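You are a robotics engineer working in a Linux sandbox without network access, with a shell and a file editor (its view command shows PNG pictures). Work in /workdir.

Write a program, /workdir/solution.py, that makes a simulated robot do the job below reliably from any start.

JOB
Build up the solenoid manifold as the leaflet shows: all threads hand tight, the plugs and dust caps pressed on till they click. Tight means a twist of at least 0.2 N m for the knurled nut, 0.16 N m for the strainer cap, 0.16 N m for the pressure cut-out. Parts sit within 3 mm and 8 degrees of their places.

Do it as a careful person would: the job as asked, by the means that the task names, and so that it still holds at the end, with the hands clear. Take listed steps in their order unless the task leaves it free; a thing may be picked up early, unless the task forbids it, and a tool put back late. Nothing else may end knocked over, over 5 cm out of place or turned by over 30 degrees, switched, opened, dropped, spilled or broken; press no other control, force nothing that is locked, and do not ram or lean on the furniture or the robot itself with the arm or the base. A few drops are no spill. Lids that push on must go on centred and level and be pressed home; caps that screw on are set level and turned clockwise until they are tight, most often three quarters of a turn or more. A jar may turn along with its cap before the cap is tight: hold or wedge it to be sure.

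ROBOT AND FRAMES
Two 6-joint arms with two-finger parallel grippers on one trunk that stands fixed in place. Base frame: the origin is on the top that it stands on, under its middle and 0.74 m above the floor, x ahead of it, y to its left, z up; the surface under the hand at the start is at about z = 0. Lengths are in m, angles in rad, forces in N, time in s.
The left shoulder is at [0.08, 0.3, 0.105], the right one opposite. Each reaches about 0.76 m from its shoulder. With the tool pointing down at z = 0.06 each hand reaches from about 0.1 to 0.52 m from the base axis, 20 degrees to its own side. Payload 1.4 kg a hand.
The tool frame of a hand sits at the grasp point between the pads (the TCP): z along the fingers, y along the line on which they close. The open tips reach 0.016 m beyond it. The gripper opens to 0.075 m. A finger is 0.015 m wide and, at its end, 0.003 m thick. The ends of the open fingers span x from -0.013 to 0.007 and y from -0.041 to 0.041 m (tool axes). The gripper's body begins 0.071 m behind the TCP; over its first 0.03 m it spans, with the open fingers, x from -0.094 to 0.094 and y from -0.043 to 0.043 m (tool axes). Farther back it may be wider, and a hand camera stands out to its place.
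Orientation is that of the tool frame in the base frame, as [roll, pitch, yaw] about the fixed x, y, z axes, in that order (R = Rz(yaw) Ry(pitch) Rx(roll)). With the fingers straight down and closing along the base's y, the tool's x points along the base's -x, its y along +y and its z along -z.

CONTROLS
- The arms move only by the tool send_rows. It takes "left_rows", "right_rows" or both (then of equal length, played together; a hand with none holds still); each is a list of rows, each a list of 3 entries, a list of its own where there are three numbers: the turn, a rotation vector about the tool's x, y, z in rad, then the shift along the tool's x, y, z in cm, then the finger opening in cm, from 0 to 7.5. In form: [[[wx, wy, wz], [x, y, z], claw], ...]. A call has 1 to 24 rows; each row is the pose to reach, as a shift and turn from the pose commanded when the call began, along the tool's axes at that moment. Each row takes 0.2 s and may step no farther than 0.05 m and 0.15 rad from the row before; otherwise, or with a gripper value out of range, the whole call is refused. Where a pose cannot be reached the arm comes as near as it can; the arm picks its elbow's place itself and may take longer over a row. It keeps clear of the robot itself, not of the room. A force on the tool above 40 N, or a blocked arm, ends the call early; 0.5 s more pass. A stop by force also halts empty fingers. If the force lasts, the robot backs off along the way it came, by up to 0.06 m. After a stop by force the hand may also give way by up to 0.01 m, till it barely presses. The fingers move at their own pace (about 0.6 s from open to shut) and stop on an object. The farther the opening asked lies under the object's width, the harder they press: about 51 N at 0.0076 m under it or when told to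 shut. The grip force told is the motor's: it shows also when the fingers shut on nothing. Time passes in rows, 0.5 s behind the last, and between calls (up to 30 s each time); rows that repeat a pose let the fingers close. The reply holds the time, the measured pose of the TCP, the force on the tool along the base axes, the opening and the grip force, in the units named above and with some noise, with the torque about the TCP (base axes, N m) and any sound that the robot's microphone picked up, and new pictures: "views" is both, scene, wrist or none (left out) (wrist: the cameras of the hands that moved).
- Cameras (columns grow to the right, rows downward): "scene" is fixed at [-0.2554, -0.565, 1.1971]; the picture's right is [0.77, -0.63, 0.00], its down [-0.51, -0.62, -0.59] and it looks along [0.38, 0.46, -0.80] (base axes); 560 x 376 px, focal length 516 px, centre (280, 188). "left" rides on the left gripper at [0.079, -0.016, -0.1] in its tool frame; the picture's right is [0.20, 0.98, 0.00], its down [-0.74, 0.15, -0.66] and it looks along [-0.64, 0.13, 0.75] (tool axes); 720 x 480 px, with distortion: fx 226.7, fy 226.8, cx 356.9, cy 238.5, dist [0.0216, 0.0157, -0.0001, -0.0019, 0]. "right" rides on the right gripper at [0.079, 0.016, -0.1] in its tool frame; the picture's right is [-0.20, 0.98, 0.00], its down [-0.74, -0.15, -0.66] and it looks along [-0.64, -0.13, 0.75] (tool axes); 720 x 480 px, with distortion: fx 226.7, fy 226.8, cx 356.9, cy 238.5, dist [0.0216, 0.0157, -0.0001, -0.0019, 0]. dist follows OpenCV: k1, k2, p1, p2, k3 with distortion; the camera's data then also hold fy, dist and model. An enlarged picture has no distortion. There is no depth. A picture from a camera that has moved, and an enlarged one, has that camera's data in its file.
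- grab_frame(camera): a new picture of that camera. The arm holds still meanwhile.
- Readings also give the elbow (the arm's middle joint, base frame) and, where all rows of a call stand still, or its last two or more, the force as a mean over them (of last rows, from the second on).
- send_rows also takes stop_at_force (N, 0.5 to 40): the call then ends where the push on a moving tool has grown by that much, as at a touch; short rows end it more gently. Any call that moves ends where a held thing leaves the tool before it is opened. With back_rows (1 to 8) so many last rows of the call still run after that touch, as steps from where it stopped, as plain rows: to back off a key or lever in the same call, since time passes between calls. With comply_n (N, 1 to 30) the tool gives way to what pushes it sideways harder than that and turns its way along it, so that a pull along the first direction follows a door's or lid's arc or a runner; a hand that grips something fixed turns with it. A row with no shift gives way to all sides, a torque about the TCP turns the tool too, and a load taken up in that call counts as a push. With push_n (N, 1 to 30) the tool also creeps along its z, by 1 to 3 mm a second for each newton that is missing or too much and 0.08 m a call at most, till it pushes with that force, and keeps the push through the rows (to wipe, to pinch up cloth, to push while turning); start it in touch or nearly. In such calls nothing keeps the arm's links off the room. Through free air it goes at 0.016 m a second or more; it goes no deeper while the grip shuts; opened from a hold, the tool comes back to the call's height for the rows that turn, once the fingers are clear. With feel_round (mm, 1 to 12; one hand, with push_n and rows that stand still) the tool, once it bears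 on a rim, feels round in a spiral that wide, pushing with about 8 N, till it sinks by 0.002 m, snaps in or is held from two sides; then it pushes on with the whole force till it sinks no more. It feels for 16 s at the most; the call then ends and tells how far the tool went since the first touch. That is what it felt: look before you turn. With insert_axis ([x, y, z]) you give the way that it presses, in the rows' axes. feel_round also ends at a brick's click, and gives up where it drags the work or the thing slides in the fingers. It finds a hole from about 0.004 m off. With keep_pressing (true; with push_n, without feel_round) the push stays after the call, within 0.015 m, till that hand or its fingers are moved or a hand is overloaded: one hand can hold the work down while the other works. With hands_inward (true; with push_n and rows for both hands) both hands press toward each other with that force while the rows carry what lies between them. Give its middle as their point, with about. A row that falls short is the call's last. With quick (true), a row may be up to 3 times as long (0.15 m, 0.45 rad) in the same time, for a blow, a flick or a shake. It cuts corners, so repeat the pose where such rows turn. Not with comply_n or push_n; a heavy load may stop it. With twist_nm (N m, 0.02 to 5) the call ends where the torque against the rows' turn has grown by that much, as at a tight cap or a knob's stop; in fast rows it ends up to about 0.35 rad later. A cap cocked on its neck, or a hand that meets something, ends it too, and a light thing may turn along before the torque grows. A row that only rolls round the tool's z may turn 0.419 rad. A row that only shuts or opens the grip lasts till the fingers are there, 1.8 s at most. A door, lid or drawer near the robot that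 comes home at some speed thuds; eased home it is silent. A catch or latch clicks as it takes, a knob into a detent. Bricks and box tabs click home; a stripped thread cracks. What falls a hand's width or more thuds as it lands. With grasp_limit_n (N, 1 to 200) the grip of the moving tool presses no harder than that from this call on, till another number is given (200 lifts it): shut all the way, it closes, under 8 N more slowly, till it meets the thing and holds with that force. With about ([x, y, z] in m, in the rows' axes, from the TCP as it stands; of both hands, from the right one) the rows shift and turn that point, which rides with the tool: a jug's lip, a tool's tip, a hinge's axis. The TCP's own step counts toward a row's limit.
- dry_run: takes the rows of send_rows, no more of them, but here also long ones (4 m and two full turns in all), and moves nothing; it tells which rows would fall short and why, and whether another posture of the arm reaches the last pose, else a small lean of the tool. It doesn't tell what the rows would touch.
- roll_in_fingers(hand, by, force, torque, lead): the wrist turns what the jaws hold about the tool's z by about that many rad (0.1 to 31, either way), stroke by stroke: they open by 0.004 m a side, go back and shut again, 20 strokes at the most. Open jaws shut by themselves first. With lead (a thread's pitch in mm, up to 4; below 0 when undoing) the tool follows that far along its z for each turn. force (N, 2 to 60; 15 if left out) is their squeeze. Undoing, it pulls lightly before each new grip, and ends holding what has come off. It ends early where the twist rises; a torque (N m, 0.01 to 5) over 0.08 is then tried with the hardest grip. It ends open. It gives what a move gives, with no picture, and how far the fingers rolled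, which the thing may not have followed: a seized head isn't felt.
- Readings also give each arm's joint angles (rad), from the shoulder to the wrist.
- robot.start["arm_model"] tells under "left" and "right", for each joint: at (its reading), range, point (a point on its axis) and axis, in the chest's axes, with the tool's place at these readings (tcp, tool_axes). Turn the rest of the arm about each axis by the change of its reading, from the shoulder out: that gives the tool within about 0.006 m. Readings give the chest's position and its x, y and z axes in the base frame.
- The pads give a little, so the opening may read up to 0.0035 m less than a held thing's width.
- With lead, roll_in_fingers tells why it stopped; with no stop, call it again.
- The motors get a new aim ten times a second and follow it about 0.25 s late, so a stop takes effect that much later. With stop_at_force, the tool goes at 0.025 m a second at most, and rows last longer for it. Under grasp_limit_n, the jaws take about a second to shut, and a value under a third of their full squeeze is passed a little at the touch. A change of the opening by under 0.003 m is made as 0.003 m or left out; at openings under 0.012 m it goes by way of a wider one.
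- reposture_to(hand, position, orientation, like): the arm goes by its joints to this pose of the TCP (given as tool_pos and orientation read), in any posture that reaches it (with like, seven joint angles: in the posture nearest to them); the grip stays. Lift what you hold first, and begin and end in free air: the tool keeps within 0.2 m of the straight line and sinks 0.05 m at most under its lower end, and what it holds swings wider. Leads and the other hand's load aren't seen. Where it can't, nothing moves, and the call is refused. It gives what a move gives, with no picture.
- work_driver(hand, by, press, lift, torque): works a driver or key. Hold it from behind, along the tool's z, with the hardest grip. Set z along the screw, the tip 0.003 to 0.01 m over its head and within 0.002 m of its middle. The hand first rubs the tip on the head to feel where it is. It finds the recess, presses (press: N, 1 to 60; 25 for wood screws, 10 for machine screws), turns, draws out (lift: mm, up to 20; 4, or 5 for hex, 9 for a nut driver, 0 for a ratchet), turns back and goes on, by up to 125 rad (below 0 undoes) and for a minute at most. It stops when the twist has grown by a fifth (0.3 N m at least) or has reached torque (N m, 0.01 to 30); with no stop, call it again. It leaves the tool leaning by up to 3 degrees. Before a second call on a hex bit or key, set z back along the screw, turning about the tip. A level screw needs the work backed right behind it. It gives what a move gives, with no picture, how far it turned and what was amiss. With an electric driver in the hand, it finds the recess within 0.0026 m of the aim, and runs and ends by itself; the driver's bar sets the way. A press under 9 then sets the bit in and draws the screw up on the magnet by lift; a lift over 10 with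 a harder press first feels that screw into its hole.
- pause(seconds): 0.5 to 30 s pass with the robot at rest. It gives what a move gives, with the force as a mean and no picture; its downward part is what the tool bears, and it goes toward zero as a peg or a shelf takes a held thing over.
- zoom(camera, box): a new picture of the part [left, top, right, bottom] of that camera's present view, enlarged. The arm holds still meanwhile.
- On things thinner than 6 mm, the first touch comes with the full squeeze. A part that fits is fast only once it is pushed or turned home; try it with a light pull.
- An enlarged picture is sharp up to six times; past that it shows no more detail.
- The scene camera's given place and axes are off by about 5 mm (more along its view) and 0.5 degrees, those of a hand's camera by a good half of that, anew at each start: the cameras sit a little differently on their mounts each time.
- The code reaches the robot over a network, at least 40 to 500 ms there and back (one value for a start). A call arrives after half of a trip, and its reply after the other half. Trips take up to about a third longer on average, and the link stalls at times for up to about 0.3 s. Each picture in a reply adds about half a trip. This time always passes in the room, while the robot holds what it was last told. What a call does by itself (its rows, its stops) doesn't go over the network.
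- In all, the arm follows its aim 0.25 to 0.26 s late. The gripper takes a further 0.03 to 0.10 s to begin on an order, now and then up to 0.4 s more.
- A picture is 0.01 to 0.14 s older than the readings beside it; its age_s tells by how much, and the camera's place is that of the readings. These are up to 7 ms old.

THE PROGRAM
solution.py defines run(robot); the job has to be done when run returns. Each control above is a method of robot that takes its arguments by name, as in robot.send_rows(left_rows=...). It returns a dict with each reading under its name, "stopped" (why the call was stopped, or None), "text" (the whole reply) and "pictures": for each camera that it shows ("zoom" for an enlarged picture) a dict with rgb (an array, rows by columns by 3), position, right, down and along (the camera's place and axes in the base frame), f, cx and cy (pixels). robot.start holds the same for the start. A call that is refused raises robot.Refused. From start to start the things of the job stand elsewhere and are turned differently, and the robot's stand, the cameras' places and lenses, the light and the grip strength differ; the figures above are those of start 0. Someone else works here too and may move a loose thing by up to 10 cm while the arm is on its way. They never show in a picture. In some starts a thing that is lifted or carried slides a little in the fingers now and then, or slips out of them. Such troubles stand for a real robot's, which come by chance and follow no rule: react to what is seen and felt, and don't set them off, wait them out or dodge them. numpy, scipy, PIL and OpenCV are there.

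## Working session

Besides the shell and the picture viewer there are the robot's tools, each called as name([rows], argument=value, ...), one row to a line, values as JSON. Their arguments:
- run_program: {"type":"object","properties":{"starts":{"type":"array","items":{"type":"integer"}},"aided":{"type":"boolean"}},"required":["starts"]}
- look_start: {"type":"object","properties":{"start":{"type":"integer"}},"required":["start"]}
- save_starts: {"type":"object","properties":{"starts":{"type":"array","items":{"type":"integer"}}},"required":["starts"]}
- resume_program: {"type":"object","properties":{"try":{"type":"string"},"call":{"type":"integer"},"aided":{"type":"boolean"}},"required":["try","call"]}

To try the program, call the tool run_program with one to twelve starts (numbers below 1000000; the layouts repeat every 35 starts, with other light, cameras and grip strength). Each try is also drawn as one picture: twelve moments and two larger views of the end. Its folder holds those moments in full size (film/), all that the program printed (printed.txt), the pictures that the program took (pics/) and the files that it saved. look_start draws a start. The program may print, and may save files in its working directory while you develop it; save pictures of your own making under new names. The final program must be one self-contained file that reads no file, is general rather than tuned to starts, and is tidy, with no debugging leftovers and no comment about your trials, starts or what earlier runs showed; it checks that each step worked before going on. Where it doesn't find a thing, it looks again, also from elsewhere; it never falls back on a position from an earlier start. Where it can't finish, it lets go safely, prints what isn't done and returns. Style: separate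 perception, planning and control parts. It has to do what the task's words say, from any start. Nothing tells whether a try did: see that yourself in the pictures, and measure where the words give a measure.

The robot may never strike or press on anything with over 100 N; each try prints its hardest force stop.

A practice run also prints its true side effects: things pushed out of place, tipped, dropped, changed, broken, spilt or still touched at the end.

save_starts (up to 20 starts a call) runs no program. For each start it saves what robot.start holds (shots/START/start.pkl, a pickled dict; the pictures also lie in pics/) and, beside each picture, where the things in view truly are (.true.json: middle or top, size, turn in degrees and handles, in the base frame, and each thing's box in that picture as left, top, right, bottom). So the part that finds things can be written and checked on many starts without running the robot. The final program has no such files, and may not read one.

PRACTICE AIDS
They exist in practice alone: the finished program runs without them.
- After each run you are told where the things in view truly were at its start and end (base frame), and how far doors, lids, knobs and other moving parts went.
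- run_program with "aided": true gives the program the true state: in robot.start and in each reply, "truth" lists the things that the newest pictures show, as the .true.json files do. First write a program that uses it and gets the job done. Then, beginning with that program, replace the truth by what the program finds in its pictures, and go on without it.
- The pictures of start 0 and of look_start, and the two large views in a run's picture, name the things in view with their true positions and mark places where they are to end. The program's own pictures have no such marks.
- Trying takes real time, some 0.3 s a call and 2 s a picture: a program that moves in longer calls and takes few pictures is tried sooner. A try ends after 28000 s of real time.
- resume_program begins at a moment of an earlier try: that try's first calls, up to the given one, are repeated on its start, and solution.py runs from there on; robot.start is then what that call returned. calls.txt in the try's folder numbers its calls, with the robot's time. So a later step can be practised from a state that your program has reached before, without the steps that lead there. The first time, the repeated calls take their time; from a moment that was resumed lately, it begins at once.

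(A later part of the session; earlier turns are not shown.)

```bash
cd /workdir; cat src/d_vision.py src/e_belief.py
```

```text
# =====================================================================================================================
# Perception, one picture at a time: colours, rendering, and fitting a known shape to what is seen
# =====================================================================================================================


def colour_features(rgb):
    logs = np.log(rgb.astype(np.float32) + 8)
    return np.stack([logs[..., 0] - logs[..., 1], logs[..., 2] - logs[..., 1], logs.mean(-1)], -1)


@functools.cache
def colour_table():
    """For a grid of colours relative to the bench's wood, how plausible each class is, from 0 to 1."""
    grid = np.stack(np.meshgrid(*[np.linspace(-2, 2, 81)] * 3, indexing="ij"), -1).astype(np.float32)
    density = np.zeros((ANY, *grid.shape[:3]), np.float32)
    for colour, modes in COLOUR_MODES.items():
        for share, mean, spread in modes:
            density[colour] += share / np.prod(spread) * (1 + (((grid - mean) / spread) ** 2).sum(-1) / 8) ** -5.5
    plausible = np.minimum(1, 1.5 * np.sqrt(density / np.maximum(density.max(0), 1e-3)))
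    return np.concatenate([plausible, np.ones((1, *grid.shape[:3]), np.float32)])


class View:
    """A picture without distortion, with its camera's pose and the parts of the robot that hide some of it."""

    def __init__(self, picture):
        self.rgb, self.f, self.centre = picture["rgb"], picture["f"], np.array([picture["cx"], picture["cy"]]) - 0.5
        axes = np.array([picture["right"], picture["down"], picture["along"]]).T
        self.camera = pose(picture["position"], Rotation.from_matrix(axes).as_matrix())
        self.size = np.array(self.rgb.shape[1::-1])
        self.tone = cv2.GaussianBlur(self.rgb.astype(np.float32), (0, 0), 0.7)
        self.robot, self.wood = [], np.array([0.24, -0.38, 4.9])

    @property
    def eye(self):
        return self.camera[:3, 3]

    def weigh_wood(self, bodies, guess):
        """Takes the colour of the bare bench, against which all others are judged, from where no body hides it."""
        pixels = np.stack(np.meshgrid(*[np.linspace(8, size - 8, 30) for size in self.size]), -1).reshape(-1, 2)
        rays = self.rays(pixels)
        bare = (cast([*bodies, *self.robot], self.eye, rays)[1] == WOOD) & (rays[:, 2] < -0.1)
        features, self.wood = colour_features(self.tone[self.index(pixels[bare])]), guess
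        for spread in (0.14, 0.1, 0.06, 0.04):
            weights = np.exp(-0.5 * (((features - self.wood) / [spread, 1.5 * spread, 0.4]) ** 2).sum(1))
            self.wood = (weights @ features + guess) / (weights.sum() + 1)

    def plausible(self):
        """Classes by rows by columns: how well each pixel's colour suits each class."""
        cells = np.clip(np.rint((colour_features(self.tone) - self.wood + 2) * 20), 0, 80).astype(int)
        return colour_table()[:, cells[..., 0], cells[..., 1], cells[..., 2]]

    def project(self, points):
        local = apply(inv(self.camera), points)
        return self.f * local[..., :2] / np.maximum(local[..., 2:], 1e-3) + self.centre

    def scale(self, point):
        """Pixels to the metre at a point."""
        return self.f / max(apply(inv(self.camera), point)[2], 0.03)

    def rays(self, pixels):
        flat = (np.reshape(pixels, (-1, 2)) - self.centre) / self.f
        return unit(np.c_[flat, np.ones(len(flat))]) @ self.camera[:3, :3].T

    def on_plane(self, pixels, height):
        rays = self.rays(pixels)
        return self.eye + rays * (height - self.eye[2]) / np.minimum(rays[:, 2:], -1e-3)

    def inside(self, pixels, margin=3):
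        return ((pixels >= margin) & (pixels < self.size - 1 - margin)).all(-1)

    def index(self, pixels):
        cells = np.clip(np.rint(pixels), 0, self.size - 1).astype(int)
        return cells[..., 1], cells[..., 0]

    def suits(self, colours, pixels):
        return self.plausible[(colours, *self.index(pixels))]


def cast(bodies, eye, rays, blank=WOOD):
    """For each unit ray the distance, the colour class and the normal of the nearest surface."""
    depth, colour, normal = np.full(len(rays), 9.0), np.full(len(rays), blank), np.zeros((len(rays), 3))
    for body in bodies:
        toward = body.middle - eye
        along = rays @ toward
        near = np.flatnonzero(toward @ toward - np.maximum(along, 0) ** 2 < body.shape.radius ** 2)
        local_eye, local_rays = apply(inv(body.frame), eye), rays[near] @ body.frame[:3, :3]
        for solid in body.shape.solids if len(near) else ():
            which, far, face = solid.hit(local_eye, local_rays)
            nearer = far < depth[near[which]]
            which = near[which[nearer]]
            depth[which], colour[which] = far[nearer], solid.colour
            normal[which] = solid.normals[face[nearer]] @ body.frame[:3, :3].T
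    return depth, colour, normal


class Outline:
    """Points along the edges of a body that should show in a view, with the colours on their two sides."""

    def __init__(self, view, body, others, most=600):
        local_eye = apply(inv(body.frame), view.eye)
        ends = np.concatenate([solid.corners[solid.edges[solid.outline(local_eye)]]
                               for solid in body.shape.solids if solid.sharp])
        ends = ends[(apply(inv(view.camera) @ body.frame, ends)[..., 2] > 0.02).all(1)]
        tips = view.project(apply(body.frame, ends))
        seen = ((tips.max(1) > 0) & (tips.min(1) < view.size)).all(1)
        ends, tips = ends[seen], tips[seen]
        lengths = np.linalg.norm(tips[:, 1] - tips[:, 0], axis=1)
        marks = np.arange(1, lengths.sum(), np.clip(lengths.sum() / (4 * most), 3, 8))
        edge = np.searchsorted(np.cumsum(lengths), marks)
        share = (np.cumsum(lengths)[edge] - marks) / lengths[edge]
        points = ends[edge, 1] + share[:, None] * (ends[edge, 0] - ends[edge, 1])
        pixels = view.project(apply(body.frame, points))
        across = unit(tips[edge, 1] - tips[edge, 0]) @ [[0, 1], [-1, 0]]
        rays = view.rays([pixels, pixels - 1.5 * across, pixels + 1.5 * across])
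        depth, colour, normal = (a.reshape(3, len(points), *a.shape[1:])
                                 for a in cast([body, *others, *view.robot], view.eye, rays))
        folded = ((normal[1] * normal[2]).sum(1) < 0.85) & (colour[1] != DARK)
        shown = (view.inside(pixels, 5) & (depth[0] > np.linalg.norm(points - local_eye, axis=1) - 0.6 * MM)
                 & ((colour[1] != colour[2]) | folded))
        self.view, self.points, self.across, self.colours = view, points[shown], across[shown], colour[1:, shown]
        self.pixels = pixels[shown]

    def strength(self, shifts):
        """Points by shifts: how much the picture looks like each edge that far from where it is expected."""
        view, across = self.view, self.across[:, None]
        pixels = self.pixels[:, None] + shifts
        before, after = (sum(cv2.remap(view.tone, (pixels + side * across + k * across @ [[0, 1], [-1, 0]])
                                       .astype(np.float32), None, cv2.INTER_LINEAR, borderMode=cv2.BORDER_REPLICATE)
                             for k in (-0.8, 0.8)) for side in (-1, 1))
        step = (after - before) / ((after + before) / 2 + 50)
        mean = step.mean(2)
        contrast = np.sqrt(mean ** 2 + 3 * ((step - mean[..., None]) ** 2).sum(2))
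        suited = [0.25 + 0.75 * view.suits(colour[:, None], pixels + side * across)
                  for colour, side in zip(self.colours, (-2.5, 2.5))]
        return contrast, suited[0] * suited[1]

    def best_shift(self, reach):
        """The shift of the whole outline in the picture that suits it best, and how well."""
        steps = np.linspace(-reach, reach, 2 * int(min(reach / 2, 14)) + 1)
        shifts = np.stack(np.meshgrid(steps, steps), -1).reshape(-1, 2)
        contrast, suited = self.strength(shifts)
        merit = (np.minimum(contrast / 0.15, 1) * suited).mean(0) * (1 - 0.1 * ((shifts / reach) ** 2).sum(1))
        return shifts[merit.argmax()], merit.max()

    def offsets(self, reach):
        """How far across each point the real edge lies, and how sure that is."""
        steps = np.arange(-reach - 1, reach + 2)
        contrast, suited = self.strength(steps[:, None] * self.across[:, None])
        left, middle, right = contrast[:, :-2], contrast[:, 1:-1], contrast[:, 2:]
        offset = steps[1:-1] + np.clip(0.5 * (right - left) / (2 * middle - right - left + 1e-9), -0.5, 0.5)
        peak = ((middle >= left) & (middle > right)) * suited[:, 1:-1]
        best = (peak * np.minimum(middle, 0.4) ** 0.7 * np.exp(-(offset / reach) ** 2)).argmax(1)
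        rows = np.arange(len(best))
        return offset[rows, best], (np.minimum(1, middle / 0.15) * peak)[rows, best]

    def gradient(self, frame):
        """How far each point moves across its edge in the picture for a step of the body's frame."""
        view, world = self.view, apply(frame, self.points)
        local = apply(inv(view.camera), world)
        slope = np.c_[self.across, -(self.across * local[:, :2]).sum(1) / local[:, 2]] * view.f / local[:, 2:]
        slope = slope @ view.camera[:3, :3].T
        return np.c_[slope, np.cross(world - frame[:3, 3], slope)]


Fit = collections.namedtuple("Fit", "frame quality information count")


def fit(view, body, others, spread, reach, start=None):
    """The pose that suits a body's edges best, given the covariance of its present one and a search width (px)."""
    prior, frame = np.linalg.inv(spread), body.frame if start is None else start
    result = Fit(frame, 0.0, np.zeros((6, 6)), 0)
    for width in ([reach] if reach > 6 else []) + [6, 4, 3, 3]:
        outline = Outline(view, Body(body.shape, frame), others)
        if len(outline.points) < 12:
            return result
        if width > 6:
            offset, sure = outline.across @ outline.best_shift(width)[0], np.ones(len(outline.points))
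        else:
            offset, sure = outline.offsets(width)
        slope, step = outline.gradient(frame), np.zeros(6)
        worth = min(0.5, 60 / len(offset)) / max(1, width / 3) ** 2
        for _ in range(6):
            weights = worth * sure / (1 + ((offset - slope @ step) / max(1, width / 3) / (1 + 99 * (width > 6))) ** 2) ** 2
            information = slope.T @ (slope * weights[:, None])
            step = np.linalg.solve(information + prior, slope.T @ (weights * offset) - prior @ difference(frame, body.frame))
        frame = nudged(frame, step)
        result = Fit(frame, float((sure * (np.abs(offset - slope @ step) < 1.3)).mean()), information, len(offset))
    return result


Match = collections.namedtuple("Match", "frame gain quality shown")


def match(view, shape, frames, others, reach):
    """Renders poses of a shape and slides them over the picture by up to reach (m); gives the best of each.

    The gain is the area (square mm) that the shape explains better than the other bodies and the bench do."""
    middle = apply(frames[0], shape.middle)
    cell, half = shape.radius / 17, 21
    slide, pitch = int(reach / cell) + 1, cell * view.scale(middle)
    steps = np.arange(-half - slide, half + slide + 1) * pitch
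    pixels = view.project(middle) + np.stack(np.meshgrid(steps, steps), -1)
    depth, behind, _ = cast([*others, *view.robot], view.eye, view.rays(pixels))
    depth, behind = depth.reshape(pixels.shape[:2]), behind.reshape(pixels.shape[:2])
    shown = view.inside(pixels) & (depth > np.linalg.norm(middle - view.eye) - min(shape.radius, 0.03))
    suits = sum(view.suits(slice(None), pixels + pitch * np.array(corner))
                for corner in itertools.product((-0.25, 0.25), repeat=2)) / 4
    square = np.ones((3, 3), np.uint8)
    known = np.max([suits[c] * cv2.dilate(np.uint8(behind == c), square) for c in np.unique(behind)], axis=0)
    rays = view.rays(pixels[slide:-slide, slide:-slide])
    drawn = np.array([cast([Body(shape, frame)], view.eye, rays, blank=-1)[1] for frame in frames])
    inner = drawn >= 0
    rim = np.array([cv2.dilate(np.uint8(mask).reshape(2 * half + 1, -1), square, iterations=3).ravel()
                    for mask in inner]) & ~inner

    def total(values, masks):
        windows = np.lib.stride_tricks.sliding_window_view(np.float32(values * shown), (2 * half + 1,) * 2)
        return windows.reshape(-1, masks.shape[1]) @ np.float32(masks.T)

    agreed = sum(total(suits[c], drawn == c) for c in np.unique(drawn[inner]))
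    area, stray = total(1, inner), total(1 - known, rim)
    gain = (agreed - total(known, inner) - 0.5 * stray) * (cell / MM) ** 2
    quality = np.minimum(agreed / (area + 1), 1 - stray / (total(1, rim) + 1))
    matches = []
    for k, best in enumerate(gain.argmax(0)):
        centre = apply(frames[k], shape.middle)
        shift = (np.array(divmod(best, 2 * slide + 1))[::-1] - slide) * pitch
        moved = shifted(frames[k], view.on_plane(view.project(centre) + shift, centre[2])[0] - centre)
        matches.append(Match(moved, gain[best, k], quality[best, k], area[best, k] / (inner[k].sum() + 1)))
    return sorted(matches, key=lambda found: -found.gain)
# =====================================================================================================================
# Perception over time: one Kalman filter for the errors of the arms and cameras and for the poses of all things
# =====================================================================================================================

BELIEF_SIZE = 6 * 34


class Uncertain:
    """A pose, with the slope that tells how it moves with the belief's errors."""

    def __init__(self, frame, slope=None):
        self.frame, self.slope = frame, np.zeros((6, BELIEF_SIZE)) if slope is None else slope

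    def __matmul__(self, other):
        frame = self.frame @ other.frame
        return Uncertain(frame, carrying(frame[:3, 3] - self.frame[:3, 3]) @ self.slope
                         + turning(self.frame) @ other.slope)

    def inverse(self):
        return Uncertain(inv(self.frame), -turning(self.frame).T @ carrying(-self.frame[:3, 3]) @ self.slope)


class Belief:
    """Entries of six numbers each, poses or joint vectors, with the joint covariance of their errors."""

    def __init__(self):
        self.values, self.slots, self.covariance = {}, {}, np.zeros((BELIEF_SIZE, BELIEF_SIZE))

    def put(self, key, value, spread, slope=None):
        """Sets an entry whose error is the slope times the errors so far, plus new noise."""
        slot = self.slots.setdefault(key, slice(6 * len(self.slots), 6 * len(self.slots) + 6))
        slope = np.zeros((6, BELIEF_SIZE)) if slope is None else slope
        rows = slope @ self.covariance
        self.covariance[slot], self.covariance[:, slot] = rows, rows.T
        self.covariance[slot, slot] = rows @ slope.T + spread
        self.values[key] = value

    def slope(self, key):
        return np.eye(BELIEF_SIZE)[self.slots[key]]

    def pose(self, key):
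        return Uncertain(self.values[key], self.slope(key))

    def spread(self, uncertain):
        return uncertain.slope @ self.covariance @ uncertain.slope.T

    def observe(self, predict, measured, information, evidence):
        """Takes in a pose that was measured, with its information and the information vector left over at it."""
        before, step = dict(self.values), np.zeros(BELIEF_SIZE)
        for _ in range(3):
            expected = predict()
            shared = self.covariance @ expected.slope.T
            gain = shared @ np.linalg.inv(np.eye(6) + information @ expected.slope @ shared)
            step = gain @ (information @ (difference(measured, expected.frame) + expected.slope @ step) + evidence)
            for key, slot in self.slots.items():
                self.values[key] = nudged(before[key], step[slot]) if before[key].ndim == 2 else before[key] + step[slot]
        self.covariance -= gain @ information @ shared.T
        self.covariance = (self.covariance + self.covariance.T) / 2


class ArmModel:
    """Where an arm truly is for given joint readings: offsets, gearing, sag, a displaced foot, and a local slack."""

    MIDDLE = np.array([0, 0.5, 1.2, 1.0, np.pi / 2, 0])
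    MASSES = [(1, 1.5, (20, 0, 237)), (2, 1.0, (-10, 0, 490)), (3, 0.45, (-60, 0, 650)), (4, 0.4, (-40, 0, 723)),
              (5, 0.75, (-31, 0, 769))]
    SLACK = spread_of(0.6 * MM, 0.2 * DEG)

    def __init__(self, belief, side, start):
        self.belief, self.side = belief, side
        self.chain = Chain(start["arm_model"][side], np.array(start["chest position"]))
        self.foot = pose([*self.chain.base, 0])
        self.mount = inv(tool_reading(start, side)) @ View(start["pictures"][side]).camera
        self.camera_y = round(self.mount[1, 3] / MM)
        self.last_seen = self.chain.joints_at(tool_reading(start, side))
        for name, value, spread in (
                ("offset", np.zeros(6), np.eye(6) * 0.04 ** 2), ("gearing", np.zeros(6), np.eye(6) * 0.006 ** 2),
                ("sag", np.array([0, 1, 1, 6, 6, 6]) * 1e-3, np.diag(np.array([0.01, 1, 1, 5, 5, 5]) * 1e-3) ** 2),
                ("foot", self.foot, spread_of(1.5 * MM, 0.3 * DEG)), ("slack", np.eye(4), self.SLACK),
                ("mount", self.mount, spread_of(3 * MM, 0.25 * DEG))):
            belief.put((side, name), value, spread)

    def entry(self, name):
        return self.belief.values[self.side, name]

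    def weights(self, joints):
        """The torque that gravity puts on each joint, for rows of joint angles."""
        links, chain = self.chain.links(joints), self.chain
        points = np.einsum("nkij,kj->nki", links[..., :3, :3], chain.points) + links[..., :3, 3]
        axes, torques = np.einsum("nkij,kj->nki", links[..., :3, :3], chain.axes), np.zeros((len(joints), 6))
        for link, mass, place in self.MASSES:
            arms = (links[:, link] @ self.foot @ np.r_[np.array(place) * MM, 1])[:, None, :3] - points
            torques[:, :link + 1] += 9.81 * mass * (axes[..., 1] * arms[..., 0] - axes[..., 0] * arms[..., 1])[:, :link + 1]
        return torques

    def error(self, joints):
        return (self.entry("offset") + self.entry("gearing") * (joints - self.MIDDLE)
                + self.entry("sag") * self.weights(joints))

    def links(self, joints):
        """For rows of readings, the true poses of the links about the foot, and of the tool."""
        links = self.entry("foot") @ inv(self.foot) @ self.chain.links(joints + self.error(joints))
        return links @ self.foot, links[:, 5] @ self.chain.tool @ self.entry("slack")

    def tool(self, joints):
        """The tool's true pose at a reading."""
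        true = joints + self.error(joints[None])[0]
        slopes = [self.belief.slope((self.side, name)) * np.reshape(factor, (-1, 1)) for name, factor in
                  (("offset", 1), ("gearing", joints - self.MIDDLE), ("sag", self.weights(joints[None])))]
        reach = Uncertain(inv(self.foot) @ self.chain.forward(true), self.chain.jacobian(true) @ sum(slopes))
        return self.belief.pose((self.side, "foot")) @ reach @ self.belief.pose((self.side, "slack"))

    def camera(self, joints):
        return self.tool(joints) @ self.belief.pose((self.side, "mount"))

    def inverse(self, tools):
        """The readings at which the tool truly has these poses, and the room that they leave to the limits."""
        joints, room = self.chain.inverse(self.foot @ inv(self.entry("foot")) @ tools @ inv(self.entry("slack")))
        near = np.flatnonzero(room > 0)
        joints[near] -= self.error(joints[near] - self.entry("offset"))
        room[near] = np.minimum(room[near], self.chain.room(joints[near]))
        return joints, room

    def forget_slack(self, joints):
        """The slack that was learnt in one posture holds only near it."""
        kept = np.exp(-np.linalg.norm((joints - self.last_seen) * [1, 1, 1, 1, 1, 0.5]) / 1.2)
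        key, self.last_seen = (self.side, "slack"), joints
        self.belief.put(key, nudged(np.eye(4), kept * difference(self.entry("slack"), np.eye(4))),
                        (1 - kept ** 2) * self.SLACK, kept * self.belief.slope(key))
```

```bash
cd /workdir; cat src/f_world.py src/g_finder.py
```

```text
# =====================================================================================================================
# Perception: what is known of the bench, and how pictures add to it
# =====================================================================================================================

SIDES = ("left", "right")
STOCK = [STRAINER, RED_CAP, BLUE_CAP, STRAINER_CAP, CUT_OUT, *[RING] * 3, BLUE_COIL, GREEN_COIL, RED_COIL, *[NUT] * 3,
         *[PLUG] * 3]
KINDS = list(dict.fromkeys(STOCK))


class Thing:
    """Something with a pose in the belief, relative to its parent: "bench", "manifold", a hand, or None if unknown."""

    def __init__(self, shape, kind=None):
        self.shape, self.kind, self.parent = shape, kind, None
        self.last_place = None


class World:
    """The robot's state and all things, as far as they have been found."""

    def __init__(self, start):
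        self.belief = Belief()
        self.models = {side: ArmModel(self.belief, side, start) for side in SIDES}
        self.joints, self.gaps = {}, {}
        self.read(start)
        self.scene_camera = View(start["pictures"]["scene"]).camera
        self.belief.put("scene", self.scene_camera, spread_of(np.array([5, 5, 10]) * MM, 0.5 * DEG, self.scene_camera))
        self.manifold, self.leaflet = Thing(MANIFOLD), Thing(LEAFLET)
        self.parts = [Thing(kind.shape, kind) for kind in STOCK]

    def read(self, reply):
        for side in SIDES:
            self.joints[side] = self.models[side].chain.joints_at(tool_reading(reply, side))
            self.gaps[side] = reply[side + "_grip_width"]

    def origin(self, parent):
        if parent in SIDES:
            return self.models[parent].tool(self.joints[parent])
        return self.pose(self.manifold) if parent == "manifold" else Uncertain(np.eye(4))

    def pose(self, thing):
        return self.origin(thing.parent) @ self.belief.pose(thing)

    def frame(self, thing):
        return self.pose(thing).frame

    def put(self, thing, parent, frame, spread):
        """Says where a thing is, relative to its parent."""
        thing.parent = parent
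        self.belief.put(thing, frame, spread)

    def attach(self, part, side, intended):
        """Notes a grasp that was meant to hold a part at a pose in the hand; the pads centre and square it."""
        deviation = self.origin(side).inverse() @ self.pose(part) @ Uncertain(inv(intended))
        free = np.array([1, 0, 1, 0, 1, 0])
        held = Uncertain(nudged(np.eye(4), free * difference(deviation.frame, np.eye(4))),
                         free[:, None] * deviation.slope) @ Uncertain(intended)
        part.parent = side
        self.belief.put(part, held.frame, grip_spread(held.frame, 0.7 * MM, 2 * DEG), held.slope)

    def lose(self, part):
        part.last_place, part.parent = self.frame(part)[:3, 3], None

    def held(self, side):
        return next((part for part in self.parts if part.parent == side), None)

    def missing(self):
        return [part for part in self.parts if part.parent is None]

    def standing(self, without=None):
        """The robot's parts that never move, without one side's pedestal if asked."""
        return [Body(MAST, np.eye(4)), *[Body(FOOT_PLATE, model.foot) for model in self.models.values()],
                *[Body(PEDESTAL, model.foot) for side, model in self.models.items() if side != without]]

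    def arm_bodies(self, side, joints=None):
        model = self.models[side]
        links, tools = model.links((self.joints[side] if joints is None else joints)[None])
        return [*[Body(shape, links[0, link]) for link, shape in LIMB_SHAPES.items()], Body(HAND, tools[0]),
                Body(finger_shape(round(self.gaps[side] / MM, 1)), tools[0])]

    def bodies(self, without=None):
        """How everything but the arms looks."""
        bodies = [Body(thing.shape, self.frame(thing)) for thing in (self.manifold, self.leaflet, *self.parts)
                  if thing.parent and thing is not without]
        if self.manifold.parent:
            bodies += [Body(shape, self.frame(self.manifold)) for shape in (HOLDER, BACKGROUND, FLOOR)]
        return bodies + self.standing()

    def obstacles(self, side, without=None, parked=False):
        """What an arm has to keep clear of, with the other arm where it is or where it parks."""
        bodies = [Body(part.kind.hull, self.frame(part)) for part in self.parts
                  if part.parent not in (None, side) and part is not without]
        if self.manifold.parent:
            bodies += [Body(shape, self.frame(self.manifold)) for shape in (MANIFOLD, HOLDER, BACKGROUND)]
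            bodies.append(Body(LEAFLET_HULL, self.frame(self.leaflet)) if self.leaflet.parent else
                          Body(LEAFLET_ROOM, self.frame(self.manifold) @ LEAFLET_PLACE))
        return bodies + self.standing(side) + self.arm_bodies(SIDES[side == "left"], PARKED if parked else None)


def model_error(view, frame, shape):
    """The covariance of the error that an imperfect model leaves in a fit: mostly along the line of sight."""
    offset = apply(frame, shape.middle) - frame[:3, 3]
    sight = frame[:3, 3] + offset - view.eye
    share, turn = (0.008, 0.8 * DEG) if shape.radius < 0.06 else (0.0015, 0.08 * DEG)
    across = 0.1 * MM + 0.2 / view.scale(view.eye + sight)
    return spread_of([across, across, across + share * np.linalg.norm(sight)], turn,
                     pose(turn=turn_between(Z, unit(sight))), offset)


def resting_spread(frame, kind, shift=30 * MM, turn=20 * DEG, flat=True):
    """The covariance of the pose of a part that rests on a level surface, or leans on something if not flat."""
    tilt = 0.3 * DEG if flat else 10 * DEG
    return spread_of([shift, shift, 0.3 * MM if flat else 3 * MM], [tilt, tilt, turn],
                     about=frame[:3, :3] @ kind.hull.middle)


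def grip_spread(frame, shift, turn):
    """The covariance of the pose of a part in the hand, which can slide and swivel between the pads."""
    return spread_of([shift, 0.15 * MM, shift], [0.5 * DEG, turn, 0.5 * DEG], about=TIP / 2 * Z - frame[:3, 3])


def resting_frames(kind, place, rests, pace=15):
    """The poses in which a part can rest at a place."""
    return [pose(place, yaw * DEG * Z) @ rest for rest in rests
            for yaw in ([0] if kind.turned and abs(rest[2, 2]) > 0.9 else range(0, 360, pace))]


class Eyes:
    """Takes pictures and brings what they show into the belief."""

    def __init__(self, robot, world):
        self.robot, self.world, self.belief = robot, world, world.belief
        self.lenses = {name: View(picture) for name, picture in robot.start["pictures"].items()}
        self.random = np.random.default_rng(0)

    def camera(self, name, joints=None):
        if name == "scene":
            return self.belief.pose("scene")
        return self.world.models[name].camera(self.world.joints[name] if joints is None else joints)

    def take(self, name, point=None, span=None):
        """A picture from a camera: all that it sees, or a span (m) about a point."""
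        lens = self.lenses[name]
        lens.camera, centre, size = self.camera(name).frame, lens.size / 2, lens.size * 1.0
        if point is not None:
            size *= np.clip(span * lens.scale(point) / size[0], 1 / 6, 1)
            centre = np.clip(lens.project(point), size / 2, lens.size - size / 2)
        box = [float(edge) for edge in (*(centre - size / 2), *(centre + size / 2))]
        return self.adopt(name, self.robot.zoom(camera=name, box=box)["pictures"]["zoom"])

    def adopt(self, name, picture):
        view = View(picture)
        view.name, view.joints = name, None
        if name == "scene":
            view.aim = inv(self.world.scene_camera) @ view.camera
        else:
            model = self.world.models[name]
            view.joints = self.world.joints[name]
            view.aim = inv(model.chain.forward(view.joints) @ model.mount) @ view.camera
            model.forget_slack(view.joints)
        self.refresh(view)
        view.weigh_wood(self.world.bodies(), self.lenses[name].wood)
        self.lenses[name].wood = 0.7 * self.lenses[name].wood + 0.3 * view.wood
        return view

    def viewpoint(self, view):
        return self.camera(view.name, view.joints) @ Uncertain(view.aim)

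    def refresh(self, view):
        view.camera = self.viewpoint(view).frame
        view.robot = [body for side in SIDES for body in self.world.arm_bodies(side)
                      if side != view.name or body.shape not in (HAND, LIMB_SHAPES[4])]
        if view.name in SIDES:
            view.robot.append(Body(PALM, self.world.origin(view.name).frame))

    def expectation(self, view, locate):
        """A function that gives a pose as it would appear if the view's camera were where it is now thought to be."""
        camera = Uncertain(view.camera)
        return lambda: camera @ (self.viewpoint(view).inverse() @ locate())

    def doubt(self, view, thing):
        """How far (m) from its expected place a thing may appear."""
        spread = self.belief.spread(self.expectation(view, lambda: self.world.pose(thing))())
        return 3 * np.sqrt(np.trace(spread[:3, :3]))

    def measure(self, view, shape, locate, others, least, starts=(None,), retries=0):
        """Fits a shape to the view near the pose that locate() gives, and takes that in if it fits well enough."""
        self.refresh(view)
        predict = self.expectation(view, locate)
        body = Body(shape, predict().frame)
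        floor = model_error(view, body.frame, shape)
        spread = self.belief.spread(predict()) + floor
        reach = np.clip(2.5 * np.sqrt(np.trace(spread[:3, :3])) * view.scale(body.middle), 6, 50)
        fits = [fit(view, body, others, spread, reach if start is None else 10, start) for start in starts]
        while retries and max(found.quality for found in fits) < least + 0.1:
            start = nudged(body.frame, np.linalg.cholesky(spread) @ self.random.normal(size=6))
            fits.append(fit(view, body, others, spread, reach, start))
            retries -= 1
        best = max(fits, key=lambda found: found.quality * min(found.count, 60))
        best = fit(view, body, others, spread, 6, best.frame)
        step = difference(best.frame, body.frame)
        surprise = step @ np.linalg.solve(spread, step)
        self.note(view, shape, best, step, surprise)
        if best.quality < least or best.count < 30 or surprise > 40:
            return False
        soften = np.linalg.inv(np.eye(6) + best.information @ floor)
        self.belief.observe(predict, best.frame, soften @ best.information, soften @ np.linalg.solve(spread, step))
        self.refresh(view)
        return True

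    def note(self, *what):
        pass

    def measure_thing(self, view, thing, least=0.4, **options):
        return self.measure(view, thing.shape, lambda: self.world.pose(thing), self.world.bodies(thing), least, **options)

    def measure_fingers(self, view):
        """Learns how a hand's camera sits from the fingers in its picture."""
        shape, side = finger_shape(round(self.world.gaps[view.name] / MM, 1)), view.name
        self.refresh(view)
        return self.measure(view, shape, lambda: self.world.origin(side), [], 0.45, retries=5)

    def find_manifold(self, view):
        """Looks for the manifold anywhere that it can stand before the robot."""
        matches = []
        for y in (-0.2, 0, 0.2):
            frames = [pose((0.35, y, 0), yaw * DEG * Z) for yaw in range(-120, -59, 5)]
            if view.inside(view.project(frames[0][:3, 3]), -40):
                matches += match(view, MANIFOLD, frames, self.world.bodies(), 0.13)[:2]
        for found in sorted(matches, key=lambda found: -found.gain)[:3]:
            self.world.put(self.world.manifold, "bench", found.frame, spread_of([0.03, 0.03, 0], [0, 0, 6 * DEG]))
            if self.measure_thing(view, self.world.manifold, 0.45, starts=[None, found.frame], retries=4):
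                return True
            self.world.manifold.parent = None
        return False

    def find_leaflet(self, view):
        world = self.world
        world.put(world.leaflet, "manifold", LEAFLET_PLACE, spread_of([60 * MM, 15 * MM, 4 * MM], [DEG, 0, 3 * DEG]))
        frame = world.frame(world.leaflet)
        starts = [frame @ pose((x * MM, y * MM, 0)) for x in range(-90, 91, 30) for y in (-10, 10)]
        if not self.measure_thing(view, world.leaflet, 0.5, starts=starts):
            world.leaflet.parent = None
        return world.leaflet.parent is not None
# =====================================================================================================================
# Perception: finding the parts
# =====================================================================================================================

CELL = 3 * MM
GRID = np.stack(np.meshgrid(np.arange(-0.15, 0.8, CELL), np.arange(-0.9, 0.9, CELL), indexing="ij"), -1)
GRID = np.dstack([GRID, np.full(GRID.shape[:2], 12 * MM)])

Sighting = collections.namedtuple("Sighting", "kind frame gain quality shown")


class Finder:
    """Tells which part lies where, and keeps track of how much of the bench has been looked at."""

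    def __init__(self, eyes):
        self.eyes, self.world = eyes, eyes.world
        self.unseen = np.ones(GRID.shape[:2], bool)

    def restart(self):
        """Marks the whole bench as not yet looked at, except where no part can lie."""
        points = GRID.reshape(-1, 3)
        frame = self.world.frame(self.world.manifold)
        local = apply(inv(frame), points)
        free = clearances(self.world.standing(), points, np.zeros(len(points)), 0.01) > 0.005
        self.unseen = (free & (np.abs(local[:, :2] - (0, -0.03)) < (0.65, 0.35)).all(1)).reshape(GRID.shape[:2])

    def floor_at(self, place):
        """The height of what a part at this place would rest on: the bench, the manifold's plate or the holder."""
        frame = self.world.frame(self.world.manifold)
        local = apply(inv(frame), place)
        tops = [solid.middle[2] + solid.half[2] for solid in (MANIFOLD.solids[0], HOLDER.solids[0])
                if (np.abs(local - solid.middle) < solid.half)[:2].all()]
        return max(tops, default=0.0)

    def blots(self, view):
        """Places in a view whose colour nothing known explains, each with the colours that are found there."""
        pixels = view.project(GRID)
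        distance = np.linalg.norm(GRID - view.eye, axis=-1)
        inside = view.inside(pixels) & ((GRID - view.eye) @ view.camera[:3, 2] > 0.03)
        behind, depth = np.full(inside.shape, ANY), np.zeros(inside.shape)
        depth[inside], behind[inside], _ = cast([*self.world.bodies(), *view.robot], view.eye, view.rays(pixels[inside]))
        suits = np.zeros((ANY + 1, *inside.shape), np.float32)
        suits[:, inside] = view.suits(slice(None), pixels[inside])
        known = np.max([suits[c] * cv2.dilate(np.uint8(behind == c), np.ones((3, 3))) for c in np.unique(behind)], axis=0)
        clear = inside & (depth > distance - 0.01) & (view.f / distance > 450)
        self.unseen &= ~cv2.erode(np.uint8(clear), np.ones((5, 5))).astype(bool)
        colours = sorted({kind.colour for kind in KINDS})
        maps = np.array([cv2.GaussianBlur(suits[c] * (1 - known), (0, 0), 6 * MM / CELL) for c in colours])
        strength = maps.max(0)
        peaks = np.argwhere((strength == cv2.dilate(strength, np.ones((9, 9)))) & (strength > 0.15) & (depth > distance - 0.05))
        peaks = sorted(map(tuple, peaks), key=lambda peak: -strength[peak])
        return [(GRID[peak], [c for c, level in zip(colours, maps) if level[peak] > 0.4 * strength[peak]]) for peak in peaks]

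    def identify(self, view, place, kinds, reach, without=None):
        """The part that best explains the picture near a place."""
        others, sightings = self.world.bodies(without), []
        for kind in kinds:
            level = self.floor_at(place)
            for rest in kind.rests:
                centre = view.on_plane(view.project(place), level + apply(rest, kind.hull.middle)[2])[0]
                frames = resting_frames(kind, (*centre[:2], level), [rest])
                found = match(view, kind.shape, frames, others, reach)[0]
                sightings.append(Sighting(kind, found.frame, found.gain * (1 if rest is kind.rests[0] else 0.9),
                                          found.quality, found.shown))
        return max(sightings, key=lambda found: found.gain * found.quality)

    def register(self, view, part, sighting):
        """Takes a sighting as a part's pose if the part's edges bear it out."""
        self.world.put(part, "bench", sighting.frame, resting_spread(sighting.frame, part.kind))
        if not self.eyes.measure_thing(view, part, 0.3, starts=[sighting.frame]):
            part.parent = None
        return part.parent is not None

    def detect(self, view):
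        """Looks for the missing parts in a view."""
        for place, colours in self.blots(view)[:20]:
            wanted = {part.kind.colour for part in self.world.missing()}
            taken = [body.middle for body in self.world.bodies() if body.shape.radius < 0.06]
            if not wanted.intersection(colours) or any(np.linalg.norm(middle - place) < 0.015 for middle in taken):
                continue
            found = self.identify(view, place, [kind for kind in KINDS if kind.colour in colours], 0.018)
            part = next((part for part in self.world.missing() if part.kind is found.kind), None)
            self.eyes.remark(view, place, found)
            if part and found.quality > 0.55 and found.shown > 0.5 and found.gain > 100:
                self.register(view, part, found)

    def confirm(self, view, part):
        """Finds a part on the bench again near where it is thought to be."""
        middle = apply(self.world.frame(part), part.shape.middle)
        found = self.identify(view, middle, [part.kind], np.clip(self.eyes.doubt(view, part), 0.012, 0.03), part)
        self.eyes.remark(view, middle, found)
        if found.quality < 0.5 or found.shown < 0.4 or found.gain < 80:
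            return False
        return self.eyes.measure_thing(view, part, 0.45, starts=[None, found.frame]) or self.register(view, part, found)

    def confirm_held(self, view, part):
        """Measures how a part sits in the hand, also if it has slid there."""
        if self.eyes.measure_thing(view, part, 0.55):
            return True
        frame = self.world.belief.values[part]
        self.world.put(part, part.parent, frame, grip_spread(frame, 4 * MM, 8 * DEG))
        return self.eyes.measure_thing(view, part, 0.45, retries=8)
```

```bash
cd /workdir; cat src/h_planning.py src/i_control.py
```

```text
# =====================================================================================================================
# Planning: free paths, places to look from, and the grasps and stopovers that bring a part to its seat
# =====================================================================================================================

FOLDED = np.array([0, -0.1, 1.6, 1.3, np.pi / 2, 0])
PARKED = FOLDED + [-1.0, 0, 0, 0, 0, 0]
SWEEP = np.array([0.45, 0.45, 0.4, 0.28, 0.22, 0.14])  # The most that any part of the hand moves per radian of a joint.
HOVER = 45 * MM


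class Space:
    """The room in which one arm moves, with its hand at an opening and perhaps a part in it."""

    def __init__(self, world, side, gap, without=None, parked=False):
        self.model, self.obstacles = world.models[side], world.obstacles(side, without, parked)
        self.gap, self.load = gap, np.zeros((0, 4))
        if held := world.held(side):
            corners = apply(world.belief.values[held], held.kind.hull.corners)
            self.load = np.c_[corners, np.full(len(corners), 1 * MM)]
        spread = world.belief.spread(self.model.tool(world.joints[side]))
        self.margin = 0.02 + min(0.03, 2 * np.sqrt(np.trace(spread[:3, :3])))

    def distances(self, joints, gap, loaded, most):
        """For rows of joint readings, how near the arm comes to the bench and how near to anything else."""
        links, tools = self.model.links(joints)
        hand = np.r_[hand_beads(round(gap / MM), self.model.camera_y), self.load[:len(self.load) * loaded]]
        groups = [(tools, hand), *[(links[:, link], spheres) for link, spheres in LIMB_BEADS.items()]]
        centres = np.concatenate([spheres[:, :3] @ frames[:, :3, :3].transpose(0, 2, 1) + frames[:, None, :3, 3]
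                                  for frames, spheres in groups], axis=1)
        radii = np.concatenate([spheres[:, 3] for _, spheres in groups])
        apart = clearances(self.obstacles, centres.reshape(-1, 3), np.tile(radii, len(joints)), most)
        apart = apart.reshape(len(joints), -1).min(1)
        for link, (start, end, radius) in ((0, ((0, 0, 0), (0, 0, 100), 48)), (1, LIMBS[1][0])):
            local = (centres[:, :len(hand)] - links[:, link, None, :3, 3]) @ links[:, link, :3, :3] / MM
            own = (np.linalg.norm(local - np.clip(local, start, end), axis=2) - radius) * MM - hand[:, 3]
            apart = np.minimum(apart, own.min(1))
        return (centres[..., 2] - radii).min(1), apart

    def clearance(self, joints):
        return np.minimum(*self.distances(np.atleast_2d(joints), self.gap, True, self.margin + 0.02))

    @staticmethod
    def along(path, pace):
        """Postures along a path of joint waypoints, at most a pace (m) apart, and how far along each lies."""
        lengths = np.r_[0, np.cumsum(np.linalg.norm(np.diff(path, axis=0) * SWEEP, axis=1))]
        marks = np.linspace(0, lengths[-1], 2 + int(lengths[-1] / pace))
        return np.array([np.interp(marks, lengths, column) for column in np.transpose(path)]).T, marks

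    def passable(self, path, ends):
        """Whether a path keeps a clearance that grows with the distance from its two ends."""
        for pace in (0.06, 0.008):
            joints, marks = self.along(path, pace)
            needed = np.minimum(ends[0] + 0.12 * marks, ends[1] + 0.12 * (marks[-1] - marks)) - 2 * MM
            if (self.clearance(joints) < np.minimum(needed, self.margin)).any():
                return False
        return True

    def exits(self, joints):
        """Ways out of a posture into the open: straight up, toward the folded posture, or both."""
        tool = self.model.links(joints[None])[1][0]
        lifted, room = self.model.inverse(np.array([shifted(tool, height * Z) for height in (0.025, 0.05, 0.08)]))
        for way in ([joints, *lifted[:count]] for count in range(4) if (room[:count] > 0.01).all()):
            folded = np.r_[way[-1][0], FOLDED[1:5], way[-1][5]]
            yield way
            yield from ([*way, way[-1] + share * (folded - way[-1])] for share in (0.25, 0.5, 1))

    def route(self, start, goal):
        """A free path of joint waypoints, or None."""
        ends = self.clearance(np.array([start, goal]))
        paths = [np.array([*out, *back[::-1]]) for out in self.exits(start) for back in list(self.exits(goal))]
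        paths.sort(key=lambda path: self.along(path, 1)[1][-1] + 0.01 * len(path))
        random, limits = np.random.default_rng(0), self.model.chain.limits
        for attempt in range(300):
            path = paths[attempt % len(paths)].copy()
            if attempt >= min(len(paths), 120):
                path = paths[random.integers(len(paths))].copy()
                path[1:-1] += random.normal(size=path[1:-1].shape) * random.uniform(0.02, 0.25)
                path[1:-1] = np.clip(path[1:-1], limits[:, 0] + 0.05, limits[:, 1] - 0.05)
            if self.passable(path, ends):
                return path
        return None


def looking_poses(point, distances, pitches=(-30, -15, 0, 15, 30, 45)):
    """Tool poses that have a point a little beyond the finger tips, where the hand's camera sees it."""
    return np.array([pose(point, rot(yaw * DEG * Z) @ rot(pitch * DEG * Y) @ TOOL_DOWN) @ pose(-distance * Z)
                     for yaw in range(0, 360, 15) for pitch in pitches for distance in distances])


def viewpoints(world, side, point, distances, near, without=None):
    """Postures from which a hand's camera has a free and steep view of a point, the nearest to a posture first."""
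    space, model = Space(world, side, world.gaps[side], parked=True), world.models[side]
    tools = looking_poses(point, distances)
    joints, room = model.inverse(tools)
    eyes = (tools @ model.mount)[:, :3, 3]
    steepness = unit(eyes - point)[:, 2]
    costs = np.linalg.norm((joints - near) * SWEEP, axis=1) + 0.3 * np.maximum(0.8 - steepness, 0)
    bodies = [*world.bodies(without), *world.arm_bodies(SIDES[side == "left"], PARKED)]
    for k in np.argsort(costs):
        if room[k] > 0.04 and steepness[k] > 0.55 and space.clearance(joints[k])[0] > space.margin - 0.01:
            if cast(bodies, eyes[k], unit(point - eyes[k])[None])[0][0] > np.linalg.norm(point - eyes[k]) - 0.015:
                yield joints[k]


Station = collections.namedtuple("Station", "frame lift cost seated")
Hold = collections.namedtuple("Hold", "side tool width opening station cost")


class Router:
    """Finds the cheapest chain of pick-ups and set-downs, by either arm, that ends with a part at a station."""

    MOVE = 2.5  # The cost of moving the part once.
    CONTENT = 0.5  # How much worse than hoped a hold may be before others are looked into.

    def __init__(self, world, part, refused=()):
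        self.world, self.part, self.kind, self.refused = world, part, part.kind, refused
        self.spaces = [Space(world, side, WIDEST, without=part, parked=True) for side in SIDES]
        self.grasps = list(part.kind.grasps)
        if part.parent in SIDES:
            self.grasps.append(Grasp(inv(world.belief.values[part]), world.gaps[part.parent], 0))
        self.here = Station(world.frame(part), HOVER, 0, False)
        self.frames = np.array([grasp.frame for grasp in self.grasps])
        self.stations, self.costs, self.holds = [], np.zeros((0, 2, len(self.grasps))), {}

    def hopeful_costs(self, station, arm, grasps):
        """By grasps and spins: the tool poses at a station, and their costs if nothing is in the way."""
        tools = station.frame @ self.kind.spins @ self.frames[grasps, None]
        costs, model = np.full(tools.shape[:2], np.inf), self.spaces[arm].model
        level = (np.abs(tools[..., 2, 1]) < 0.3) & (tools[..., 2, 2] < -0.45)
        hand = hand_beads(40, model.camera_y)
        level[level] = (tools[level][:, 2, :3] @ hand[:, :3].T - hand[:, 3]).min(1) + tools[level][:, 2, 3] > 0.5 * MM
        if level.any():
            tilt = np.arccos(-tools[level][:, 2, 2].clip(-1, 1))
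            joints, room = model.inverse(tools[level])
            room = np.minimum(room, model.inverse(pose(station.lift * Z) @ tools[level])[1])
            way = np.linalg.norm((joints - self.world.joints[model.side]) * SWEEP, axis=1)
            costs[level] = (np.where(room > 0.015, 0.02 / np.abs(room), np.inf) + 0.1 * np.abs(joints[:, 5])
                            + (tilt / ((20 if station.seated else 60) * DEG)) ** 2 + 30 * tools[level][:, 2, 1] ** 2
                            + np.minimum(way, 0.3) * (3 if station is self.here else 0.5))
        return tools, costs + np.array([self.grasps[k].cost for k in grasps])[:, None]

    def add(self, stations):
        every = np.arange(len(self.grasps))
        self.stations += stations
        self.costs = np.r_[self.costs, [[self.hopeful_costs(station, arm, every)[1].min(1) for arm in range(2)]
                                        for station in stations]]

    def check(self, index, arm, grasp):
        """The best hold with a grasp at a station, now with regard to what is in the way."""
        station, space, width = self.stations[index], self.spaces[arm], self.grasps[grasp].width
        tools, costs = (values[0] for values in self.hopeful_costs(station, arm, [grasp]))
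        best = Hold(SIDES[arm], None, width, WIDEST, station, np.inf)
        for spin in np.argsort(costs):
            if costs[spin] >= best.cost:
                break
            tool = tools[spin]
            if any(side == best.side and np.linalg.norm(difference(tool, other) * [1, 1, 1, 0.05, 0.05, 0.05]) < 0.015
                   for side, other in self.refused):
                continue
            joints = space.model.inverse(np.array([shifted(tool, height * Z)
                                                   for height in np.linspace(0, station.lift, 5)]))[0]
            for play in (4 * MM,) if station.seated else (9 * MM, 5 * MM, 3 * MM):
                opening = min(width + 2 * play, WIDEST)
                above, apart = (values.min() for values in space.distances(joints, opening, False, 0.012))
                fingers = hand_beads(round(opening / MM), space.model.camera_y)
                own = clearances([Body(self.kind.hull, station.frame)], apply(tool, fingers[:, :3]), fingers[:, 3], 0.01)
                if above < 0.5 * MM or own.min() < 0:
                    break
                cost = costs[spin] + 3 * (1 - min(apart, play + 2 * MM, 10 * MM) / (10 * MM)) ** 2 + 0.6 * MM / above
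                if apart > 0.5 * MM and cost < best.cost:
                    best = best._replace(tool=tool, opening=opening, cost=cost)
                if apart > play:
                    break
        return best

    def cheapest(self, goals):
        """The cheapest chain by the present costs, as (station, arm, grasp) for each pick-up and set-down."""
        arrive = np.full(len(self.stations), np.inf)
        carry = np.full(self.costs.shape[1:], np.inf)
        extra = np.array([station.cost for station in self.stations])
        if self.part.parent in SIDES:
            carry[SIDES.index(self.part.parent), -1] = 0
        else:
            arrive[0] = 0
        layers, best = [], (np.inf, [])
        for _ in range(5):
            taken = None
            if np.isfinite(arrive).any():
                totals = arrive[:, None, None] + self.costs + self.MOVE
                carry, taken = totals.min(0), totals.argmin(0)
            totals = (carry + self.costs).reshape(len(arrive), -1)
            arrive = totals.min(1) + extra
            layers.append((taken, totals.argmin(1)))
            station = goals[arrive[goals].argmin()]
            if arrive[station] < best[0]:
                best = (arrive[station], [])
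                for taken, brought in layers[::-1]:
                    hold = divmod(brought[station], len(self.grasps))
                    best[1].insert(0, (station, *hold))
                    if taken is not None:
                        station = taken[hold]
                        best[1].insert(0, (station, *hold))
            arrive[[0, *goals]] = np.inf
            if np.isinf(arrive).all():
                break
        return best

    def solve(self, goals):
        """Checks only what lies on the cheapest chain, until that chain holds."""
        while True:
            cost, chain = self.cheapest(goals)
            unchecked = [link for link in chain if link not in self.holds]
            if not unchecked:
                return cost, [self.holds[link] for link in chain]
            for link in unchecked:
                self.holds[link] = self.check(*link)
                self.costs[link] = max(self.holds[link].cost - self.CONTENT, self.costs[link] - 0.2)
                if np.isinf(self.costs[link]):
                    break

    def stopovers(self, toward):
        """Stations on the free bench."""
        world, here = self.world, self.here.frame[:3, 3]
        spots = GRID[::7, ::7].reshape(-1, 3)
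        reach = np.min([np.linalg.norm(spots[:, :2] - model.chain.base, axis=1) for model in world.models.values()], axis=0)
        spots = spots[(reach > 0.16) & (reach < 0.42) & (spots[:, 0] > 0.07) & (np.abs(spots[:, 1]) < 0.55)]
        free = clearances(self.spaces[0].obstacles, spots, np.zeros(len(spots)), 0.12) - self.kind.hull.radius
        costs = 0.012 / np.maximum(free, 1e-4) + np.linalg.norm(spots - here, axis=1) + np.linalg.norm(spots - toward, axis=1)
        chosen = []
        for k in np.argsort(costs):
            apart = 0.045 if abs(spots[k, 1]) < 0.08 else 0.08
            if free[k] > 0.015 and all(np.linalg.norm(spots[k] - spots[other]) > apart for other in chosen):
                chosen.append(k)
        chosen = sorted(chosen, key=lambda k: costs[k] - 0.5 * (abs(spots[k, 1]) < 0.08))[:14]
        return [Station(frame, HOVER, costs[k], False) for k in chosen
                for frame in resting_frames(self.kind, spots[k] * (1, 1, 0), self.kind.rests, 30)]

    def plan(self, goal=None):
        """The holds that bring the part to a goal, or to any free place on the bench; empty if there are none."""
        self.add([self.here, *([goal] if goal else [])])
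        if goal:
            cost, holds = self.solve([1])
            if cost < 2 * self.MOVE + 2 - self.MOVE * (self.part.parent in SIDES):
                return holds
        self.add(self.stopovers((goal or self.here).frame[:3, 3]))
        return self.solve([1] if goal else list(range(1, len(self.stations))))[1]
# =====================================================================================================================
# Control: moving one arm
# =====================================================================================================================


class Trouble(Exception):
    """Something went otherwise than planned."""


class Arm:
    """Moves an arm in true poses. Its commands lead the readings by what friction and weight hold the joints back."""

    MOST_LEAD = 0.025

    def __init__(self, robot, world, side):
        self.robot, self.world, self.side, self.model = robot, world, side, world.models[side]
        self.command, self.lead, self.opening = self.joints, np.zeros(6), WIDEST
        self.doubt, self.heard = 0.0, ""

    @property
    def joints(self):
        return self.world.joints[self.side]

    @property
    def tool(self):
        return self.model.tool(self.joints).frame

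    @property
    def gap(self):
        return self.world.gaps[self.side]

    def joints_for(self, tools):
        joints, room = self.model.inverse(np.reshape(tools, (-1, 4, 4)))
        if room.min() < 0.003:
            raise Trouble("a pose is out of reach")
        return joints

    def send(self, commands, **options):
        """Plays rows of joint commands and gives the reply. A stop that was not asked for is trouble."""
        chain = self.model.chain
        commands = np.clip(commands, chain.limits[:, 0] + 0.004, chain.limits[:, 1] - 0.004)
        for rows in np.array_split(commands, 1 + (len(commands) - 1) // 24):
            steps = inv(chain.forward(self.command)) @ chain.forward(rows)
            entries = [[rotvec(step).tolist(), (100 * step[:3, 3]).tolist(), 100 * float(self.opening)] for step in steps]
            reply = self.robot.send_rows(**{self.side + "_rows": entries}, **options)
            self.world.read(reply)
            self.command, self.force = rows[-1], np.array(reply[self.side + "_contact_force"])
            self.heard += reply["text"]
            if reply["stopped"] or "out of reach" in reply["text"]:
                self.command, self.lead, self.doubt = self.joints, np.zeros(6), 1.0
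                if "twist_nm" not in options:
                    raise Trouble(reply["stopped"] or "the arm fell short")
                break
        return reply

    def rows_along(self, postures, paces):
        """Picks rows from close postures so that each step is allowed and moves the hand by about its pace (m)."""
        tools = self.model.chain.forward(postures)
        shifts = np.linalg.norm(np.diff(tools[:, :3, 3], axis=0), axis=1)
        turns = Rotation.from_matrix(tools[1:, :3, :3] @ tools[:-1, :3, :3].transpose(0, 2, 1)).magnitude()
        swings = np.abs(np.diff(postures, axis=0)).max(1)
        efforts = np.max([shifts / 0.042, turns / 0.13, (shifts + 0.06 * swings) / paces], axis=0)
        efforts = np.r_[0, np.cumsum(efforts + 1e-9)]
        marks = np.linspace(0, efforts[-1], 2 + int(efforts[-1]))[1:]
        return np.array([np.interp(marks, efforts, column) for column in postures.T]).T

    def travel(self, goal, opening=None):
        """Goes to a posture along a free path, the slower the nearer it comes to anything or to its end."""
        space = Space(self.world, self.side, self.gap if opening is None else max(self.gap, opening))
        path = space.route(self.joints, goal)
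        if path is None:
            raise Trouble("there is no free way")
        postures, marks = space.along(path, 0.004)
        room = np.minimum(np.interp(marks, marks[::4], space.clearance(postures[::4])), 0.6 * (marks[-1] - marks))
        postures += np.linspace(self.command - self.joints, np.zeros(6), len(postures))
        self.opening, self.lead = self.opening if opening is None else opening, np.zeros(6)
        self.send(np.r_[self.rows_along(postures, np.clip(1.5 * room[1:], 0.012, 0.07)), [goal]])
        self.reckon()

    def reckon(self):
        """After a stop the command is not known; in free air it lies close to the reading."""
        self.command = self.command + self.doubt * (self.joints - self.command)
        self.doubt /= 1 + self.doubt

    def follow(self, tools, pace=0.012, rests=2, **options):
        """Moves the command through true poses that lie close together."""
        rows = self.rows_along(np.r_[[self.command], self.joints_for(tools) + self.lead], pace)
        return self.send(np.r_[rows, rows[[-1] * rests]], **options)

    def glide(self, tool, pace=0.012, **options):
        """Moves the command along a straight line to a true pose."""
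        start = self.model.tool(self.command - self.lead).frame
        way = difference(tool, start)
        return self.follow([nudged(start, share * way) for share in np.linspace(0, 1, 12)[1:]], pace, **options)

    def settle(self, tool, within, pace=0.012, tries=5):
        """Glides to a true pose in free air and corrects until the tool is there to within a distance (m)."""
        for _ in range(tries):
            self.glide(tool, pace)
            self.lead = np.clip(self.command - self.joints, -self.MOST_LEAD, self.MOST_LEAD)
            if np.linalg.norm(difference(tool, self.tool) * [1, 1, 0.4, 0.02, 0.02, 0.01]) < within:
                break

    def stay(self, rows=1, **options):
        return self.send(self.command[None].repeat(rows, 0), **options)

    def grip(self, force, opening=0.0):
        self.opening = opening
        return self.stay(2, grasp_limit_n=force)

    def release(self, opening):
        self.opening = min(opening, WIDEST)
        return self.stay(1)
```

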